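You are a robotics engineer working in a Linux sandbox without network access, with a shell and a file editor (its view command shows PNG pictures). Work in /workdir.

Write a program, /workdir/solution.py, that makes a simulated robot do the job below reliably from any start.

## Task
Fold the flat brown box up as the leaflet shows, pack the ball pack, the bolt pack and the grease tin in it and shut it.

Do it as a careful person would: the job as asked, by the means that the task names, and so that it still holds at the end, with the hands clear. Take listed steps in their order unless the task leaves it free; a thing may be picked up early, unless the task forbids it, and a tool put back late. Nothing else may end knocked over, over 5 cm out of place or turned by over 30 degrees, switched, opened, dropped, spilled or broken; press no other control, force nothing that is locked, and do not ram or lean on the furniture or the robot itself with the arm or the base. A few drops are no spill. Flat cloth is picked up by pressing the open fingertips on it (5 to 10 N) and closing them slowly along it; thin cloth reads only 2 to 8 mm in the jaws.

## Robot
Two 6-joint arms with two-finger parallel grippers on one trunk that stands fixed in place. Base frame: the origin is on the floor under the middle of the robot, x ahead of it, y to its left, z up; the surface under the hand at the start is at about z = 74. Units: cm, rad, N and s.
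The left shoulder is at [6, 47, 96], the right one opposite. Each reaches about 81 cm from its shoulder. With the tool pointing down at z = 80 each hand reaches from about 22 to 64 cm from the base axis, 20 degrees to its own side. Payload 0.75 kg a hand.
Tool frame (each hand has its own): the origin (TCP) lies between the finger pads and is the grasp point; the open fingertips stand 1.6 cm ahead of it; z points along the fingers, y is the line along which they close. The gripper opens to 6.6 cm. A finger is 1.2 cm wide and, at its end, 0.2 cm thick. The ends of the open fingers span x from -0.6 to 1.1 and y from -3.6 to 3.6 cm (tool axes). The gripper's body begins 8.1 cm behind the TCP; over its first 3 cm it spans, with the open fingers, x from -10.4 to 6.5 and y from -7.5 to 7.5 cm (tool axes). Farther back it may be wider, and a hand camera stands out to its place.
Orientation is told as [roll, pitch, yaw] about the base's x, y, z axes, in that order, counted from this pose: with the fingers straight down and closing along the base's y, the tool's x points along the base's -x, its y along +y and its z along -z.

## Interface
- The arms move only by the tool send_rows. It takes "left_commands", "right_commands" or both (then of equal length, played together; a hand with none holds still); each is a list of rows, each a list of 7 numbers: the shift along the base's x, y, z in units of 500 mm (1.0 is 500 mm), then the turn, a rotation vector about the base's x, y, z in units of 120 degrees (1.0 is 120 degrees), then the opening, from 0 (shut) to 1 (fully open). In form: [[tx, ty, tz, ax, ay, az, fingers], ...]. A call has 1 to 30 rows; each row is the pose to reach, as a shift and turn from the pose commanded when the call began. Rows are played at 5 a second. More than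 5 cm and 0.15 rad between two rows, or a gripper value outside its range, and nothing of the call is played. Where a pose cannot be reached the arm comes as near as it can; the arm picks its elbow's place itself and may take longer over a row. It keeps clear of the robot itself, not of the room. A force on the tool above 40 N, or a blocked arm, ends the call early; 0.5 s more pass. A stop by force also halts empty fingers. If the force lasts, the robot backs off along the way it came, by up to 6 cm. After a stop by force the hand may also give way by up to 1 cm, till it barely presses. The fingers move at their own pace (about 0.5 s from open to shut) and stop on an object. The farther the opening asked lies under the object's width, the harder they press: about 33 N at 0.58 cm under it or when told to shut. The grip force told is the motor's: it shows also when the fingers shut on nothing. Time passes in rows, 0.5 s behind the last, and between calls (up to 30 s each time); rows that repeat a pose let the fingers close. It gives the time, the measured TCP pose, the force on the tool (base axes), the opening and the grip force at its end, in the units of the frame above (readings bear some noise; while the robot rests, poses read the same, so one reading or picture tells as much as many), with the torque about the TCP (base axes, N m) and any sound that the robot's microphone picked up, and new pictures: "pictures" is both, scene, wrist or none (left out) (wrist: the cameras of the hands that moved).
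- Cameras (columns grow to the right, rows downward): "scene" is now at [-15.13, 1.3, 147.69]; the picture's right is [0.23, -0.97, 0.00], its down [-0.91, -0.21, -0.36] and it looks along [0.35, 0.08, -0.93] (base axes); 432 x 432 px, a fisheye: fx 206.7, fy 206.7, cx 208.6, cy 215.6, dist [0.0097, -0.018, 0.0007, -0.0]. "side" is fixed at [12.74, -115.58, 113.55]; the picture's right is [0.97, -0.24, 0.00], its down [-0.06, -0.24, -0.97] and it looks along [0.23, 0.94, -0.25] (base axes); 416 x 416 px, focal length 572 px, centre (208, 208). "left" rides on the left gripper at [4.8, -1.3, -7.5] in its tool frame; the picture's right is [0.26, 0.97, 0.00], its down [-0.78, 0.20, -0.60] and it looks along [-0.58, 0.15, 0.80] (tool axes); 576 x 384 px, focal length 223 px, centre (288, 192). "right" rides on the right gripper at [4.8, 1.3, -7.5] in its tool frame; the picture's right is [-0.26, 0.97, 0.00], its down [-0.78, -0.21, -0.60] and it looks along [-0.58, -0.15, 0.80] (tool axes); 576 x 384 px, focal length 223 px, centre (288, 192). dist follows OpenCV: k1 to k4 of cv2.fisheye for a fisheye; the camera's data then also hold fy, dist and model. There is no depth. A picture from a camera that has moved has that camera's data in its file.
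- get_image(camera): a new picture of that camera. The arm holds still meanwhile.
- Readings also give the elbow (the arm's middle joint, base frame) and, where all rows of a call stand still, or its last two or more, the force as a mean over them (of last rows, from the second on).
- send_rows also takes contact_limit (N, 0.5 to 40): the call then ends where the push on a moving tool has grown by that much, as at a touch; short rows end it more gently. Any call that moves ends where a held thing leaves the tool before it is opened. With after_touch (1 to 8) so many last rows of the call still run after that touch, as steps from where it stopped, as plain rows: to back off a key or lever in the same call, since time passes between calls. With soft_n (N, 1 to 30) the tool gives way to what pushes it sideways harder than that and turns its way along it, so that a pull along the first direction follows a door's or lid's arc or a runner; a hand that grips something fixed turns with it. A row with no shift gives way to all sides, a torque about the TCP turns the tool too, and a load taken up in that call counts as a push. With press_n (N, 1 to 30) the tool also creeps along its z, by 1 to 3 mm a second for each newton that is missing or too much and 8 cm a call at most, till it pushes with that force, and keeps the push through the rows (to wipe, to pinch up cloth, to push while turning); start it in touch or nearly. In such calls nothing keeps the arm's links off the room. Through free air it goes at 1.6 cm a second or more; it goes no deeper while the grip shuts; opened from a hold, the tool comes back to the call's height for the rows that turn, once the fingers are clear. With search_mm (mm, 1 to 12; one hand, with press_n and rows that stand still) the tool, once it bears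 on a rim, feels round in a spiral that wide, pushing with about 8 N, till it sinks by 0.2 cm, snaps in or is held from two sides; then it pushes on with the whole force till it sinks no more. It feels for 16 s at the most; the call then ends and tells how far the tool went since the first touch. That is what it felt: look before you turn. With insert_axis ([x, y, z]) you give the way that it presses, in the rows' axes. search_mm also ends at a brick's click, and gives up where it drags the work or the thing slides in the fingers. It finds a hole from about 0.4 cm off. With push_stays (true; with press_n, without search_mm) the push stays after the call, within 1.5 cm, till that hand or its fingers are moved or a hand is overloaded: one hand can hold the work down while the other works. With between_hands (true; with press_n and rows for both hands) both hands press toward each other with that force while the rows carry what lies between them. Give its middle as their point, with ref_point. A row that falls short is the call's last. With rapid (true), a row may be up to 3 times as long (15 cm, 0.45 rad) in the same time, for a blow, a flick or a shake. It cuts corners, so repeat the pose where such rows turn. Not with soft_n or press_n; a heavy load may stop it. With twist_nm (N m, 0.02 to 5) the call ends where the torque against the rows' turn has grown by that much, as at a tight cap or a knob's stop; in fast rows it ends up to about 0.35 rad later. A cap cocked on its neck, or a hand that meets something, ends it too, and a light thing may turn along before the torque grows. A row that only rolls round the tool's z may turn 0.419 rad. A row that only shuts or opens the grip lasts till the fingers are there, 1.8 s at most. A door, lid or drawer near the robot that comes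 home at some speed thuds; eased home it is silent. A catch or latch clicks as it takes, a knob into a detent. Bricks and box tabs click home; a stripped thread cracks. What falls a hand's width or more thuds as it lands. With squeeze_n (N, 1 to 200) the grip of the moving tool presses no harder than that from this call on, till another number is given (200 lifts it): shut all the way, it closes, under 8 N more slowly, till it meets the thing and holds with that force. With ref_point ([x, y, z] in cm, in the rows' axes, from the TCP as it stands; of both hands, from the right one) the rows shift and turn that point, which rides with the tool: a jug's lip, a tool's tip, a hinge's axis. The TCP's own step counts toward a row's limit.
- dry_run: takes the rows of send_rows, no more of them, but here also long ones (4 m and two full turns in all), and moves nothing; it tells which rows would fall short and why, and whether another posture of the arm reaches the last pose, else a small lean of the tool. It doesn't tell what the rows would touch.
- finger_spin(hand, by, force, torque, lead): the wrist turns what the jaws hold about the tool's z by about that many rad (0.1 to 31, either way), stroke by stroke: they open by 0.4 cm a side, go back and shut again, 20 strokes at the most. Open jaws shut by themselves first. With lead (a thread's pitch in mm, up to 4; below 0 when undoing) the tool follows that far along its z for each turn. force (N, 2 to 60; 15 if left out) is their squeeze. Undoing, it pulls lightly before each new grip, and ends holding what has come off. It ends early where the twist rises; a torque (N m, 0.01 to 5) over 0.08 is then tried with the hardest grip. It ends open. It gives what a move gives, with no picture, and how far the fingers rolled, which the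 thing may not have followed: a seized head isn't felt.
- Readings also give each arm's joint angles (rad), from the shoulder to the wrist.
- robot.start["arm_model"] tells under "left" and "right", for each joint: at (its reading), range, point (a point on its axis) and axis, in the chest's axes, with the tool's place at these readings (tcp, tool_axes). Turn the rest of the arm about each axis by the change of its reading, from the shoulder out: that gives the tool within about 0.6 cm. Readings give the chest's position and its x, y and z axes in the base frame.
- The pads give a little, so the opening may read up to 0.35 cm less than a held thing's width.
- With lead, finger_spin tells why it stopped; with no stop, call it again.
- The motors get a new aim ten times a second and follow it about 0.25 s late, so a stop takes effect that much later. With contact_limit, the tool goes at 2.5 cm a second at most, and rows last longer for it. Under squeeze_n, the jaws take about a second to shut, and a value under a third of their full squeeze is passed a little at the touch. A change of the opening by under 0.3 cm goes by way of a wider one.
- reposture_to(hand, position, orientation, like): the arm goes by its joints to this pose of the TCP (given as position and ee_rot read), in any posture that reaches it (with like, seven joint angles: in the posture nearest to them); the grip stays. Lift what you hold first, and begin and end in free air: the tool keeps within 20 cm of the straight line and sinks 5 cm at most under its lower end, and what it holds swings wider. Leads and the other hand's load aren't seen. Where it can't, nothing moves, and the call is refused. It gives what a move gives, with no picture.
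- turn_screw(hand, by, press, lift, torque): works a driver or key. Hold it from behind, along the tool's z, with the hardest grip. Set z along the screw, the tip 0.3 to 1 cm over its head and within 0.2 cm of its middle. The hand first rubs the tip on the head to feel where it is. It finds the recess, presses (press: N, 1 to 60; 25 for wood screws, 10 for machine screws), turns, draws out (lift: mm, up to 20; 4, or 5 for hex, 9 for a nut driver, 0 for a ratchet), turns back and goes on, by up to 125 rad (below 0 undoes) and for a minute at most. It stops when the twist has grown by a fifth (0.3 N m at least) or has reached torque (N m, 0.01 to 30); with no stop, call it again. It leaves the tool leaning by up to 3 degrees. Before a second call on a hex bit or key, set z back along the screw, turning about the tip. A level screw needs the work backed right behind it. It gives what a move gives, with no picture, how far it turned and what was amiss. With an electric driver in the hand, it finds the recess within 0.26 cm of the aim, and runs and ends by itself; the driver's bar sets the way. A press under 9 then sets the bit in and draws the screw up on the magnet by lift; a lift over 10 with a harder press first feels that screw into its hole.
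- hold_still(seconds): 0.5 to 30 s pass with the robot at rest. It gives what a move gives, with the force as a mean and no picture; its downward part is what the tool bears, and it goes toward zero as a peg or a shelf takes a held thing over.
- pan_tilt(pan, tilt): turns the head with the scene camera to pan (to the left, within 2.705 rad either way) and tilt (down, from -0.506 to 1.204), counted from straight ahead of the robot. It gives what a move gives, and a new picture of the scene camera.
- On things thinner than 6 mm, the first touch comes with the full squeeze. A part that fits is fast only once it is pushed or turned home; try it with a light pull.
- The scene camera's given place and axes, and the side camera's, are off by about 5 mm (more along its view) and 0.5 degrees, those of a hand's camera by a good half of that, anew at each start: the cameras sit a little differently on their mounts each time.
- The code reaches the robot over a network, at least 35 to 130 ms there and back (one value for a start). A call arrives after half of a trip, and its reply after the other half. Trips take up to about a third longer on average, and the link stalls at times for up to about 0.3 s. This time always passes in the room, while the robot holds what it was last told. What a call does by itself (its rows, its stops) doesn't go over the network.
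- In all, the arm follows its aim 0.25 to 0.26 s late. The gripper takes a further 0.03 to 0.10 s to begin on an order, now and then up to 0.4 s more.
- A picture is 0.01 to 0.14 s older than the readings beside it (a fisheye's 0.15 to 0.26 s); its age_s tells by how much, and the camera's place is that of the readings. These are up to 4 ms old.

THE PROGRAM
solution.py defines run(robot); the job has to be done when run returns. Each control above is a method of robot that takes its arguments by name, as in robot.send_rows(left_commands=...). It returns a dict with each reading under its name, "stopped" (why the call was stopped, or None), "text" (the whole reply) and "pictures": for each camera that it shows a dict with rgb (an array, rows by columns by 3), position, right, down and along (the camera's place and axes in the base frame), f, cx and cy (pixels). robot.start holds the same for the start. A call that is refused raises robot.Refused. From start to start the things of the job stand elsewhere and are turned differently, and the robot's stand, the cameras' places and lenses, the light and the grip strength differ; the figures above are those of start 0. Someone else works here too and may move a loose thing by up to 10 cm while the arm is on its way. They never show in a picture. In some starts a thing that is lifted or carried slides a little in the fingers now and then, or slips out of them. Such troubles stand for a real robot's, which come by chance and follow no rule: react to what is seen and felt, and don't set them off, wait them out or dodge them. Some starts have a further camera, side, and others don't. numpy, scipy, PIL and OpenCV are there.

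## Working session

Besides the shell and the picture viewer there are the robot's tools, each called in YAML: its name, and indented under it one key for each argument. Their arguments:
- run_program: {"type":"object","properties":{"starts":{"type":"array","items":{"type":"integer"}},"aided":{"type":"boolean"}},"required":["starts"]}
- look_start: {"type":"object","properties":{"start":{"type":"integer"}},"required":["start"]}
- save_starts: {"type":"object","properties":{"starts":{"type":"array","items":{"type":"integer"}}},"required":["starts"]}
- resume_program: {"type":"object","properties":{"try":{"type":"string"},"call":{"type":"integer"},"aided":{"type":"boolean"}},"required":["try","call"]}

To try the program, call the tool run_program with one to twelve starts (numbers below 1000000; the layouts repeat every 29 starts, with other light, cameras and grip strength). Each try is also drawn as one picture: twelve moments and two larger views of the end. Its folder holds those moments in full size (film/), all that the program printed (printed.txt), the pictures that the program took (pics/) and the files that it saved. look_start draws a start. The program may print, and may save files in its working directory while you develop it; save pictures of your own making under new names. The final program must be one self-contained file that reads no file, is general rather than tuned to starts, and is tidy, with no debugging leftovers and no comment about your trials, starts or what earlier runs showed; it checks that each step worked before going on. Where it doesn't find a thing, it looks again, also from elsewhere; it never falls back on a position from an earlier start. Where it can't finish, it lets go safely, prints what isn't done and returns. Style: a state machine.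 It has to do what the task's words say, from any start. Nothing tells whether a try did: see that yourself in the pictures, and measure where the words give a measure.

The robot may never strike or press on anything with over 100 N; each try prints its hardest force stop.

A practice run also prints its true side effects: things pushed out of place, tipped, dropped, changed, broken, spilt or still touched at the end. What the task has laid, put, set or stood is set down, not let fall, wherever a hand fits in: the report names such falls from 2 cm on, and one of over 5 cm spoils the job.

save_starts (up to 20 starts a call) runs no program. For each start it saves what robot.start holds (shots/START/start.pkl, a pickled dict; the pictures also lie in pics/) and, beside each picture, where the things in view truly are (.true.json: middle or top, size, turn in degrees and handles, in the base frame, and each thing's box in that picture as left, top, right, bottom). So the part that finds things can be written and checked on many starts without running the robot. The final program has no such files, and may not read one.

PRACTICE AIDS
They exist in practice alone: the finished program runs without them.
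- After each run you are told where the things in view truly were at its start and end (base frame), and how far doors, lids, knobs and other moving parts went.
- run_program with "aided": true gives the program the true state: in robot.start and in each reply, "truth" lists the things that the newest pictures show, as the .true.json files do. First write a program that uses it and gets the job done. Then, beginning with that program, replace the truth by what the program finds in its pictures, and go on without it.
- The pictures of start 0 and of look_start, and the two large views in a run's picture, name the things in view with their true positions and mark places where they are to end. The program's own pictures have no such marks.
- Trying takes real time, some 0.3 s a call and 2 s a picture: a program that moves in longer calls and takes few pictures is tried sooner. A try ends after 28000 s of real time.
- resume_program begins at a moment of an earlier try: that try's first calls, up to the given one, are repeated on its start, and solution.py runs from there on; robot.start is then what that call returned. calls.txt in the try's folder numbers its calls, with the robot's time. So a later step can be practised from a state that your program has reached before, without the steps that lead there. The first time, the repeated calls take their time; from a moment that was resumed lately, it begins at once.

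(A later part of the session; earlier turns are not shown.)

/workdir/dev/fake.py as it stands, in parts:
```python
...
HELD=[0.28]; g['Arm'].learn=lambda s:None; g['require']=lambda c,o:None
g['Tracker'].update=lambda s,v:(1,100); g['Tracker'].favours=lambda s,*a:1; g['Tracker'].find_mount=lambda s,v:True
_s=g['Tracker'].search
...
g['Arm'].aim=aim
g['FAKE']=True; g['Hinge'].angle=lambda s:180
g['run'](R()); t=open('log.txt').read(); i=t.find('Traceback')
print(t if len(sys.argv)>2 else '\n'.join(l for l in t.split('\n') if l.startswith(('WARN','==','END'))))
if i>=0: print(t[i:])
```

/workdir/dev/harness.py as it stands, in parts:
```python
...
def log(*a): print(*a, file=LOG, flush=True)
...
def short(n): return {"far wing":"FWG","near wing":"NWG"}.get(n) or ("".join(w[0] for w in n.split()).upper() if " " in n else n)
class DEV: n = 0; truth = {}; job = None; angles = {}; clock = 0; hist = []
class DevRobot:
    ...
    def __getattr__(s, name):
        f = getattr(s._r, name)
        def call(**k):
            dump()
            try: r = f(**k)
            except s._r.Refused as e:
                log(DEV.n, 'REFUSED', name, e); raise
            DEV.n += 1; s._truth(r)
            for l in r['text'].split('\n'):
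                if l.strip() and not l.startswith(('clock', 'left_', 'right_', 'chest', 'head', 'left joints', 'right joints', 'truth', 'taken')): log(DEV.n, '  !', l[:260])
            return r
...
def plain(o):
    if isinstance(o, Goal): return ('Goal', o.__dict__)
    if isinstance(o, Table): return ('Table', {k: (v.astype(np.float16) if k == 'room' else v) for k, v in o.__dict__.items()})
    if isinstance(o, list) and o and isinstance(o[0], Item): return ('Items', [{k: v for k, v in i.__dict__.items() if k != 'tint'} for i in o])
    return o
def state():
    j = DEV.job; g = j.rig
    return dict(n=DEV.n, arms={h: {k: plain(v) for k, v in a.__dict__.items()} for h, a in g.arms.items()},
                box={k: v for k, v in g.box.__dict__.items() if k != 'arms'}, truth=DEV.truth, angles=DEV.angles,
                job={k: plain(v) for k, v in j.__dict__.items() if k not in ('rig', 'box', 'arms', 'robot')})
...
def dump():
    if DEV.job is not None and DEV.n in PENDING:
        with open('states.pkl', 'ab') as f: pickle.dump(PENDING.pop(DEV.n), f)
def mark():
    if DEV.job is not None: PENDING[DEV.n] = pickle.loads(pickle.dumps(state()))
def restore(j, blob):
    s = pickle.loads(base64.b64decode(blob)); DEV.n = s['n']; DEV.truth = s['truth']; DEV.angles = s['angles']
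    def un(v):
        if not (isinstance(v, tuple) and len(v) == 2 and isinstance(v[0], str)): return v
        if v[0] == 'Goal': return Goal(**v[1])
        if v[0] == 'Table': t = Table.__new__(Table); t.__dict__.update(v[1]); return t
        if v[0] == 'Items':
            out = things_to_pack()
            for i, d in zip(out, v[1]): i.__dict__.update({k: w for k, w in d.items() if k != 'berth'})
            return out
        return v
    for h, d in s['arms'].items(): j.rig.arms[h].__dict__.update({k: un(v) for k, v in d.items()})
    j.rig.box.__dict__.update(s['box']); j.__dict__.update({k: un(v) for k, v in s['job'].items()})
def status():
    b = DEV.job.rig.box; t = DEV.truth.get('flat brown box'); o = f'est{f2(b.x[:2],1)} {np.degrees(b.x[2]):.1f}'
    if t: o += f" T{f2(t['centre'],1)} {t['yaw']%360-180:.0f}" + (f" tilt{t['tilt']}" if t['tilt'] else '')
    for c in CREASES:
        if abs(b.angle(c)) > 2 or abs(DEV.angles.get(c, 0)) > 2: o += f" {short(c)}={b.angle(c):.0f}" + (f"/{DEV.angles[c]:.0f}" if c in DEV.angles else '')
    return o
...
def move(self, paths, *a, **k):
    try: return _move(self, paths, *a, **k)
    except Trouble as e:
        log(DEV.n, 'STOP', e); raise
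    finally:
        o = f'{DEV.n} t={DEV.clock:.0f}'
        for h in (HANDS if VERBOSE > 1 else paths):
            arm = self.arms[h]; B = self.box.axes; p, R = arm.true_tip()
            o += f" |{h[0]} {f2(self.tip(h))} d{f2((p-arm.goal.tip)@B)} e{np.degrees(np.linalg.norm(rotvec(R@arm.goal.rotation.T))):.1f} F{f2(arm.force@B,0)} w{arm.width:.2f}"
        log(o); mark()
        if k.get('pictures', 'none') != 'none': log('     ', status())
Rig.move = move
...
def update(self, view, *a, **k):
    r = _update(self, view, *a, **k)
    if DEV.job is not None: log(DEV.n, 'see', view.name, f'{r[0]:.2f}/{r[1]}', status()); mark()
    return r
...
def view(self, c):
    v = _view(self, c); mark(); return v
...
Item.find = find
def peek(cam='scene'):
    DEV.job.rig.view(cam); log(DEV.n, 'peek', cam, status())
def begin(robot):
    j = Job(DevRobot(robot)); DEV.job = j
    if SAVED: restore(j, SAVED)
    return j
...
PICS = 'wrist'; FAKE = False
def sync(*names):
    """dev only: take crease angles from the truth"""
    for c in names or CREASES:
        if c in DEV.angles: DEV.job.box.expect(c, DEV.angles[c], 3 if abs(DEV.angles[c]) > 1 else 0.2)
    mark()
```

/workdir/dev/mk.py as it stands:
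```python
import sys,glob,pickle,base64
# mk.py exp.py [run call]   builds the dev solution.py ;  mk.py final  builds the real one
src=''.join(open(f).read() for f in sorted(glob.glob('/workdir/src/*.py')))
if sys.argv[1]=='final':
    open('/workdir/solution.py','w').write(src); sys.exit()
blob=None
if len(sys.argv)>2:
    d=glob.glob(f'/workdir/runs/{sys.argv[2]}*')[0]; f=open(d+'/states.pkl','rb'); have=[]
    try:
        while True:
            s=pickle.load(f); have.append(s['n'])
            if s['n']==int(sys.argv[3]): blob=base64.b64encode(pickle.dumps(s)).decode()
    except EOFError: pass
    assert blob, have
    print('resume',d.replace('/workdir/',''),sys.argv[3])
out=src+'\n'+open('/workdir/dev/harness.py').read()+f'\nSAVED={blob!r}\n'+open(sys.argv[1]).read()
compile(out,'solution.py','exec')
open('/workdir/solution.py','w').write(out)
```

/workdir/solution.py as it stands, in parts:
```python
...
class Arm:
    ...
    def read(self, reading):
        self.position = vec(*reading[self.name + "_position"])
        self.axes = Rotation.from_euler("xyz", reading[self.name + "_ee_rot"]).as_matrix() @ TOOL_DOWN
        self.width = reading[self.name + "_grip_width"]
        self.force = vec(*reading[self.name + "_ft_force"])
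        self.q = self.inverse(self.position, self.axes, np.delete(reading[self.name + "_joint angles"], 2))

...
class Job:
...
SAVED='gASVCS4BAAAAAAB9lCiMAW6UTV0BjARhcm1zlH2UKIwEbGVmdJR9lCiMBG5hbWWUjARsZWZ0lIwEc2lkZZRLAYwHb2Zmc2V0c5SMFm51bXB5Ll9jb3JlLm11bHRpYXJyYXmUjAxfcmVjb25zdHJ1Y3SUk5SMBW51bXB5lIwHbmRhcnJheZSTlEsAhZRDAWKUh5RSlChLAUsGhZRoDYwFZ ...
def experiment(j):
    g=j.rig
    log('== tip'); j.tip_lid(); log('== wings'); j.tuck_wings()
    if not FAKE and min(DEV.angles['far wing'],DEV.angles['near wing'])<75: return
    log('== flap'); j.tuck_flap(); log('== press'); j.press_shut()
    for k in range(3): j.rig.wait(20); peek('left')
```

```bash
cd /workdir && python3 - <<'EOF'
import re
h=open('dev/harness.py').read()
h=h.replace("""        def call(**k):
            dump()
""","""        def call(**k):
            dump()
            if name == 'send_rows' and DEV.state in FILM: k['pictures'] = 'wrist'
""")
h=h.replace("clock = 0; hist = []","clock = 0; hist = []; state = ''")
h=h.replace("""        if k.get('pictures', 'none') != 'none': log('     ', status())""","""        if DEV.state in FILM: log('     ', status())""")
h=h.replace("""f'{r[0]:.2f}/{r[1]}', status()); mark()""","""r, status()); mark()""")
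h=h.replace("""    if isinstance(o, list) and o and isinstance(o[0], Item)""","""    if isinstance(o, Item): return None
    if isinstance(o, list) and o and isinstance(o[0], Item)""")
h=h.replace("return dict(n=DEV.n, arms","return dict(n=DEV.n, clicks=g.clicks, state=DEV.state, arms")
h=h.replace("DEV.angles = s['angles']\n","DEV.angles = s['angles']; j.rig.clicks = s.get('clicks', 0)\n")
i=h.index("def begin(robot):"); k=h.index("def sync(")
h=h[:i]+'''def traced(cls, name, label):
    f = getattr(cls, name)
    def g(self, *a, **k):
        r = f(self, *a, **k); log(DEV.n, label, *[x for x in a if isinstance(x, (str, dict, int, float))], '->', np.round(r, 2)); return r
    setattr(cls, name, g)
traced(Tracker, 'favours', 'favours'); traced(Job, 'pry', 'pry'); traced(Hinge, 'angle', 'hinge'); traced(Tracker, 'search', 'search')
_init = Job.__init__
def init(self, robot):
    _init(self, robot); DEV.job = self
    if SAVED: restore(self, SAVED)
Job.__init__ = init
_states_of = states_of
def states_of(job):
    states = _states_of(job); order = list(states); skip = set(order[:order.index(BEGIN)]) if BEGIN else set()
    def wrap(name, action):
        def f():
            if name in skip: skip.discard(name); return
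            if name == UNTIL: raise KeyboardInterrupt
            DEV.state = name; mark(); log('==', name, DEV.n, f't={DEV.clock:.0f}')
            if name in BEFORE: BEFORE.pop(name)(job)
            try: action()
            except Trouble as e: log('== TROUBLE', name, DEV.n, e); raise
            if PEEK and not FAKE: peek('scene')
        return f
    return {n: (wrap(n, a), b) for n, (a, b) in states.items()}
_run = run
def run(robot):
    try:
        if 'experiment' in globals(): experiment(Job(DevRobot(robot)))
        else: _run(DevRobot(robot))
    except KeyboardInterrupt: pass
    except Exception:
        import traceback; log(traceback.format_exc())
    finally: dump(); log('END', DEV.n, f't={DEV.clock:.0f}', status())
FILM = (); FAKE = False; BEGIN = UNTIL = None; PEEK = True; BEFORE = {}
'''+h[k:]
h=h.replace("""def peek(cam='scene'):
    DEV.job.rig.view(cam); log(DEV.n, 'peek', cam, status())""","""def peek(cam='scene'):
    DEV.job.rig.view(cam); log(DEV.n, 'peek', cam, status())""")
open('dev/harness.py','w').write(h)
f=open('dev/fake.py').read()
f=f.replace("lambda s,v:(1,100)","lambda s,v:1")
f=f.replace("g['FAKE']=True;","g['Job'].pry=(lambda p:lambda s,*a:p(s,*a) or True)(g['Job'].pry); g['FAKE']=True;")
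open('dev/fake.py','w').write(f)
open('dev/full.py','w').write("pass\n")
EOF
grep -n "log(\|PICS\|status\|f2(" src/*.py; python3 dev/mk.py final && python3 -m pyflakes solution.py; python3 -c "import ast;ast.parse(open('/workdir/solution.py').read())"; python3 dev/mk.py dev/full.py && time python3 dev/fake.py 2
```

```text
src/c_track.py:35:    return np.log(rgb[..., 0] / rgb[..., 2])
src/c_track.py:44:        self.brown, self.light = brownness(smooth), np.log(smooth.mean(2) + 10)
src/e_items.py:31:        logs = np.log(plan + 25)
== find the box 0 t=0
== clear the way 8 t=12
== fold up the far side 36 t=57
END 44 t=74 est[40.0 -5.5] 4.0
Traceback (most recent call last):
numpy._core._exceptions._UFuncOutputCastingError: Cannot cast ufunc 'multiply' output from dtype('float64') to dtype('bool') with casting rule 'same_kind'

During handling of the above exception, another exception occurred:

Traceback (most recent call last):
  File "solution.py", line 1550, in run
    else: _run(DevRobot(robot))
          ~~~~^^^^^^^^^^^^^^^^^
  File "solution.py", line 1408, in run
    action()
    ~~~~~~^^
  File "solution.py", line 1541, in f
    try: action()
         ~~~~~~^^
  File "solution.py", line 1100, in raise_side
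    self.lift_edge(side, hinge)
    ~~~~~~~~~~~~~~^^^^^^^^^^^^^
  File "solution.py", line 1061, in lift_edge
    felt = self.pry(hinge, *((8, 0.6) if ajar else (13, 0)))
  File "/workdir/dev/fake.py", line 73, in <lambda>
    g['Job'].pry=(lambda p:lambda s,*a:p(s,*a) or True)(g['Job'].pry); g['FAKE']=True; g['Hinge'].angle=lambda s:180
                                       ~^^^^^^
  File "solution.py", line 1524, in g
    r = f(self, *a, **k); log(DEV.n, label, *[x for x in a if isinstance(x, (str, dict, int, float))], '->', np.round(r, 2)); return r
                                                                                                             ~~~~~~~~^^^^^^
numpy._core._exceptions._UFuncOutputCastingError: Cannot cast ufunc 'multiply' output from dtype('float64') to dtype('bool') with casting rule 'same_kind'

END 44 t=74 est[40.0 -5.5] 4.0
python3.13: No module named pyflakes

real	0m6.464s
user	0m6.456s
sys	0m0.128s
```

```bash
cd /workdir && sed -i "s/'->', np.round(r, 2))/'->', round(float(r), 2))/" dev/harness.py && python3 dev/mk.py dev/full.py && for s in 2 7; do python3 dev/fake.py $s | cut -c1-200 | paste -sd';' ; done
```

```text
The box is folded, packed and shut.;== find the box 0 t=0;== clear the way 8 t=12;== fold up the far side 36 t=57;WARN 51 gap=1.7;WARN 52 gap=1.7;WARN 53 gap=1.7;WARN 54 gap=1.7;WARN 55 gap=1.7;WARN 56 gap=1.7;WARN 57 gap=1.7;WARN 58 gap=1.7;WARN 59 gap=1.7;== fold up the near side 61 t=105;WARN 65 left box far side=1.3;WARN 66 left box far side=1.3;WARN 68 left box far side=1.3 right q5=22;WARN 69 right q5=22 left box far side=1.3;WARN 70 left box far side=1.3;WARN 71 left box far side=1.3;WARN 73 left box far side=1.3 right q5=22;WARN 74 right q5=22 left box far side=1.3;WARN 75 left box far side=1.3;WARN 76 left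 box far side=1.3 gap=1.3;WARN 77 gap=1.3 left box far side=1.3;WARN 78 gap=1.3 left box far side=1.3;WARN 79 gap=1.3 left box far side=1.3;WARN 80 gap=1.3 left box far side=1.3;WARN 81 gap=1.3 left box far side=1.3;WARN 82 gap=1.3 left box far side=1.3;WARN 83 gap=1.3 left box far side=1.3;WARN 84 gap=1.6 left box far side=1.3;WARN 86 left box far side=1.3;== fold in the back ears 86 t=150;== clear the way again 111 t=213;== fold in the front ears 113 t=216;== fold up the front wall 147 t=288;WARN 162 gap=2.4;== roll the front wall over the ears 165 t=330;WARN 167 left box inner wall=1.4;== lock its tabs 170 t=342;== fold the far wing 178 t=359;WARN 191 left box near back ear=1.2;WARN 192 left box near back ear=1.2;WARN 194 left box near back ear=1.2;WARN 195 left box near back ear=1.2;WARN 196 left box near back ear=1.2;WARN 197 left box near back ear=1.2;WARN 199 left box near back ear=1.2;WARN 200 left box near back ear=1.2;WARN 201 left box near back ear=1.2;WARN 202 left box near back ear=1.2;WARN 203 left box near back ear=1.2;WARN 204 left box near back ear=1.2;WARN 205 left box near back ear=1.2;WARN 206 left box near back ear=1.2;WARN 207 left box near back ear=1.2;WARN 208 left box near back ear=1.2;WARN 209 left box near back ear=1.2;WARN 210 left box near back ear=1.2;WARN 212 left box near back ear=1.2;== fold the near wing 212 t=418;WARN 216 left box far back ear=1.2;WARN 217 left box far back ear=1.2 right q5=22;WARN 219 right q5=20 left box far back ear=1.2;WARN 220 right q5=20 left box far back ear=1.2 gap=2.3;WARN 221 gap=2.4 left box far back ear=1.2;WARN 222 left box far back ear=1.2 right q5=22;WARN 224 right q5=20 left box far back ear=1.2;WARN 225 right q5=20 left box far back ear=1.2;WARN 226 gap=1.7 left box far back ear=1.2;WARN 227 right q5=18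 left box far back ear=1.2;WARN 228 left box far back ear=1.2;WARN 229 left box far back ear=1.2;WARN 230 left box far back ear=1.2;WARN 231 left box far back ear=1.2;WARN 232 left box far back ear=1.2;WARN 233 left box far back ear=1.2;WARN 234 left box far back ear=1.2;WARN 235 left box far back ear=1.2 right q5=17;WARN 237 left box far back ear=1.2;== fold the flap 237 t=464;WARN 241 left box near back ear=1.3;WARN 242 left box near back ear=1.3;WARN 244 left box near back ear=1.3;WARN 245 left box near back ear=1.3 gap=2.4;WARN 246 gap=2.4 left box near back ear=1.3;WARN 247 left box near back ear=1.3;WARN 249 left box near back ear=1.3;WARN 250 left box near back ear=1.3;WARN 251 gap=1.0 left box near back ear=1.3;WARN 252 gap=2.2 left box near back ear=1.3;WARN 253 gap=2.2 left box near back ear=1.3;WARN 254 gap=2.2 left box near back ear=1.3;WARN 255 gap=2.2 left box near back ear=1.3;WARN 256 gap=2.2 left box near back ear=1.3;WARN 257 gap=2.2 left box near back ear=1.3;WARN 258 gap=2.2 left box near back ear=1.3;WARN 259 gap=2.2 left box near back ear=1.3;WARN 260 gap=2.4 left box near back ear=1.3;WARN 262 left box near back ear=1.3;== raise the lid 262 t=511;== pack the ball pack 286 t=568;== pack the bolt pack 298 t=590;== pack the grease tin 310 t=611;== tip the lid over 322 t=632;WARN 324 left box wall top=1.4;WARN 328 right box lid=0.1 right box flap=0.1 right box far wing=0.1;WARN 329 right box lid=0.1;== tuck in the wings 329 t=652;WARN 334 left box near wing=1.3 right box far wing=1.4;== tuck in the flap 341 t=676;== press the lid shut 349 t=690;WARN 350 gap=2.5;== take the hands away 356 t=707;END 357 t=712 est[37.5 -4.0] 0.0 FS=90 NS=90 FFE=90 NFE=90 FBE=84 NBE=84 FW=90 WT=90 IW=90 BW=89 lid=89 FWG=88 NWG=88 flap=88
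The box is folded, packed and shut.;== find the box 0 t=0;== clear the way 8 t=12;== fold up the far side 28 t=48;WARN 52 gap=1.7;WARN 53 gap=1.7;WARN 54 gap=1.7;WARN 55 gap=1.7;WARN 56 gap=1.7;WARN 57 gap=1.7;WARN 58 gap=1.7;WARN 59 gap=1.7;WARN 60 gap=1.7;== fold up the near side 62 t=106;WARN 66 left box far side=1.3;WARN 67 left box far side=1.3;WARN 69 left box far side=1.3 right q5=22;WARN 70 right q5=22 left box far side=1.3;WARN 71 left box far side=1.3;WARN 72 left box far side=1.3;WARN 74 left box far side=1.3 right q5=22;WARN 75 right q5=22 left box far side=1.3;WARN 76 left box far side=1.3;WARN 77 left box far side=1.3 gap=1.3;WARN 78 gap=1.3 left box far side=1.3;WARN 79 gap=1.3 left box far side=1.3;WARN 80 gap=1.3 left box far side=1.3;WARN 81 gap=1.3 left box far side=1.3;WARN 82 gap=1.3 left box far side=1.3;WARN 83 gap=1.3 left box far side=1.3;WARN 84 gap=1.3 left box far side=1.3;WARN 85 gap=1.6 left box far side=1.3;WARN 87 left box far side=1.3;== fold in the back ears 87 t=152;== clear the way again 112 t=215;== fold in the front ears 114 t=218;== fold up the front wall 148 t=289;WARN 163 gap=2.4;== roll the front wall over the ears 166 t=332;WARN 168 left box inner wall=1.4;== lock its tabs 171 t=344;== fold the far wing 179 t=360;WARN 192 left box near back ear=1.2;WARN 193 left box near back ear=1.2;WARN 195 left box near back ear=1.2;WARN 196 left box near back ear=1.2;WARN 197 left box near back ear=1.2;WARN 198 left box near back ear=1.2;WARN 200 left box near back ear=1.2;WARN 201 left box near back ear=1.2;WARN 202 left box near back ear=1.2;WARN 203 left box near back ear=1.2;WARN 204 left box near back ear=1.2;WARN 205 left box near back ear=1.2;WARN 206 left box near back ear=1.2;WARN 207 left box near back ear=1.2;WARN 208 left box near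 back ear=1.2;WARN 209 left box near back ear=1.2;WARN 210 left box near back ear=1.2;WARN 211 left box near back ear=1.2;WARN 213 left box near back ear=1.2;== fold the near wing 213 t=419;WARN 217 left box far back ear=1.2;WARN 218 left box far back ear=1.2 right q5=21;WARN 220 right q5=19 left box far back ear=1.2;WARN 221 right q5=19 left box far back ear=1.2 gap=2.3;WARN 222 gap=2.4 left box far back ear=1.2;WARN 223 left box far back ear=1.2 right q5=21;WARN 225 right q5=19 left box far back ear=1.2;WARN 226 right q5=19 left box far back ear=1.2;WARN 227 gap=1.7 left box far back ear=1.2;WARN 228 right q5=17 left box far back ear=1.2;WARN 229 left box far back ear=1.2;WARN 230 left box far back ear=1.2;WARN 231 left box far back ear=1.2;WARN 232 left box far back ear=1.2;WARN 233 left box far back ear=1.2;WARN 234 left box far back ear=1.2;WARN 235 left box far back ear=1.2;WARN 236 left box far back ear=1.2 right q5=16;WARN 238 left box far back ear=1.2;== fold the flap 238 t=466;WARN 242 left box near back ear=1.3;WARN 243 left box near back ear=1.3;WARN 245 left box near back ear=1.3;WARN 246 left box near back ear=1.3 gap=2.4;WARN 247 gap=2.4 left box near back ear=1.3;WARN 248 left box near back ear=1.3;WARN 250 left box near back ear=1.3;WARN 251 left box near back ear=1.3;WARN 252 gap=1.0 left box near back ear=1.3;WARN 253 gap=2.2 left box near back ear=1.3;WARN 254 gap=2.2 left box near back ear=1.3;WARN 255 gap=2.2 left box near back ear=1.3;WARN 256 gap=2.2 left box near back ear=1.3;WARN 257 gap=2.2 left box near back ear=1.3;WARN 258 gap=2.2 left box near back ear=1.3;WARN 259 gap=2.2 left box near back ear=1.3;WARN 260 gap=2.2 left box near back ear=1.3;WARN 261 gap=2.4 left box near back ear=1.3;WARN 263 left box near back ear=1.3;== raise the lid 263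 t=512;== pack the ball pack 287 t=570;== pack the bolt pack 299 t=591;== pack the grease tin 311 t=611;== tip the lid over 323 t=632;WARN 325 left box wall top=1.4;WARN 329 right box lid=0.1 right box flap=0.1 right box far wing=0.1;WARN 330 right box lid=0.1;== tuck in the wings 330 t=651;WARN 335 left box near wing=1.3 right box far wing=1.4;== tuck in the flap 342 t=675;== press the lid shut 350 t=690;WARN 351 gap=2.5;== take the hands away 357 t=707;END 358 t=712 est[37.5 -4.0] 0.0 FS=90 NS=90 FFE=90 NFE=90 FBE=84 NBE=84 FW=90 WT=90 IW=90 BW=89 lid=89 FWG=88 NWG=88 flap=88
```

```bash
cd /workdir && python3 - <<'EOF'
f=open('dev/fake.py').read()
old=f[f.index("print(t if len(sys.argv)>2"):f.index("if i>=0")]
new='''import re
if len(sys.argv)>2: print(t)
else:
    cur={}
    for l in t.split('\\n'):
        if l.startswith('WARN'):
            for k,v in re.findall(r'([a-z][a-z0-9 ]*)=(\\[[^]]*\\]|[-0-9.]+)',l.split(' ',2)[2]):
                cur[k]=v if v[0]=='[' else (max if 'reach' in k else min)(float(v),cur.get(k,float(v)))
        elif l.startswith(('==','END')):
            print(' ',*[f'{k}={v}' for k,v in cur.items()],end='\\n' if cur else ''); cur={}; print(l[:60],end=';')
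    print()
'''
open('dev/fake.py','w').write(f.replace(old,new))
EOF
python3 dev/mk.py dev/full.py
```

```text
(no output)
```

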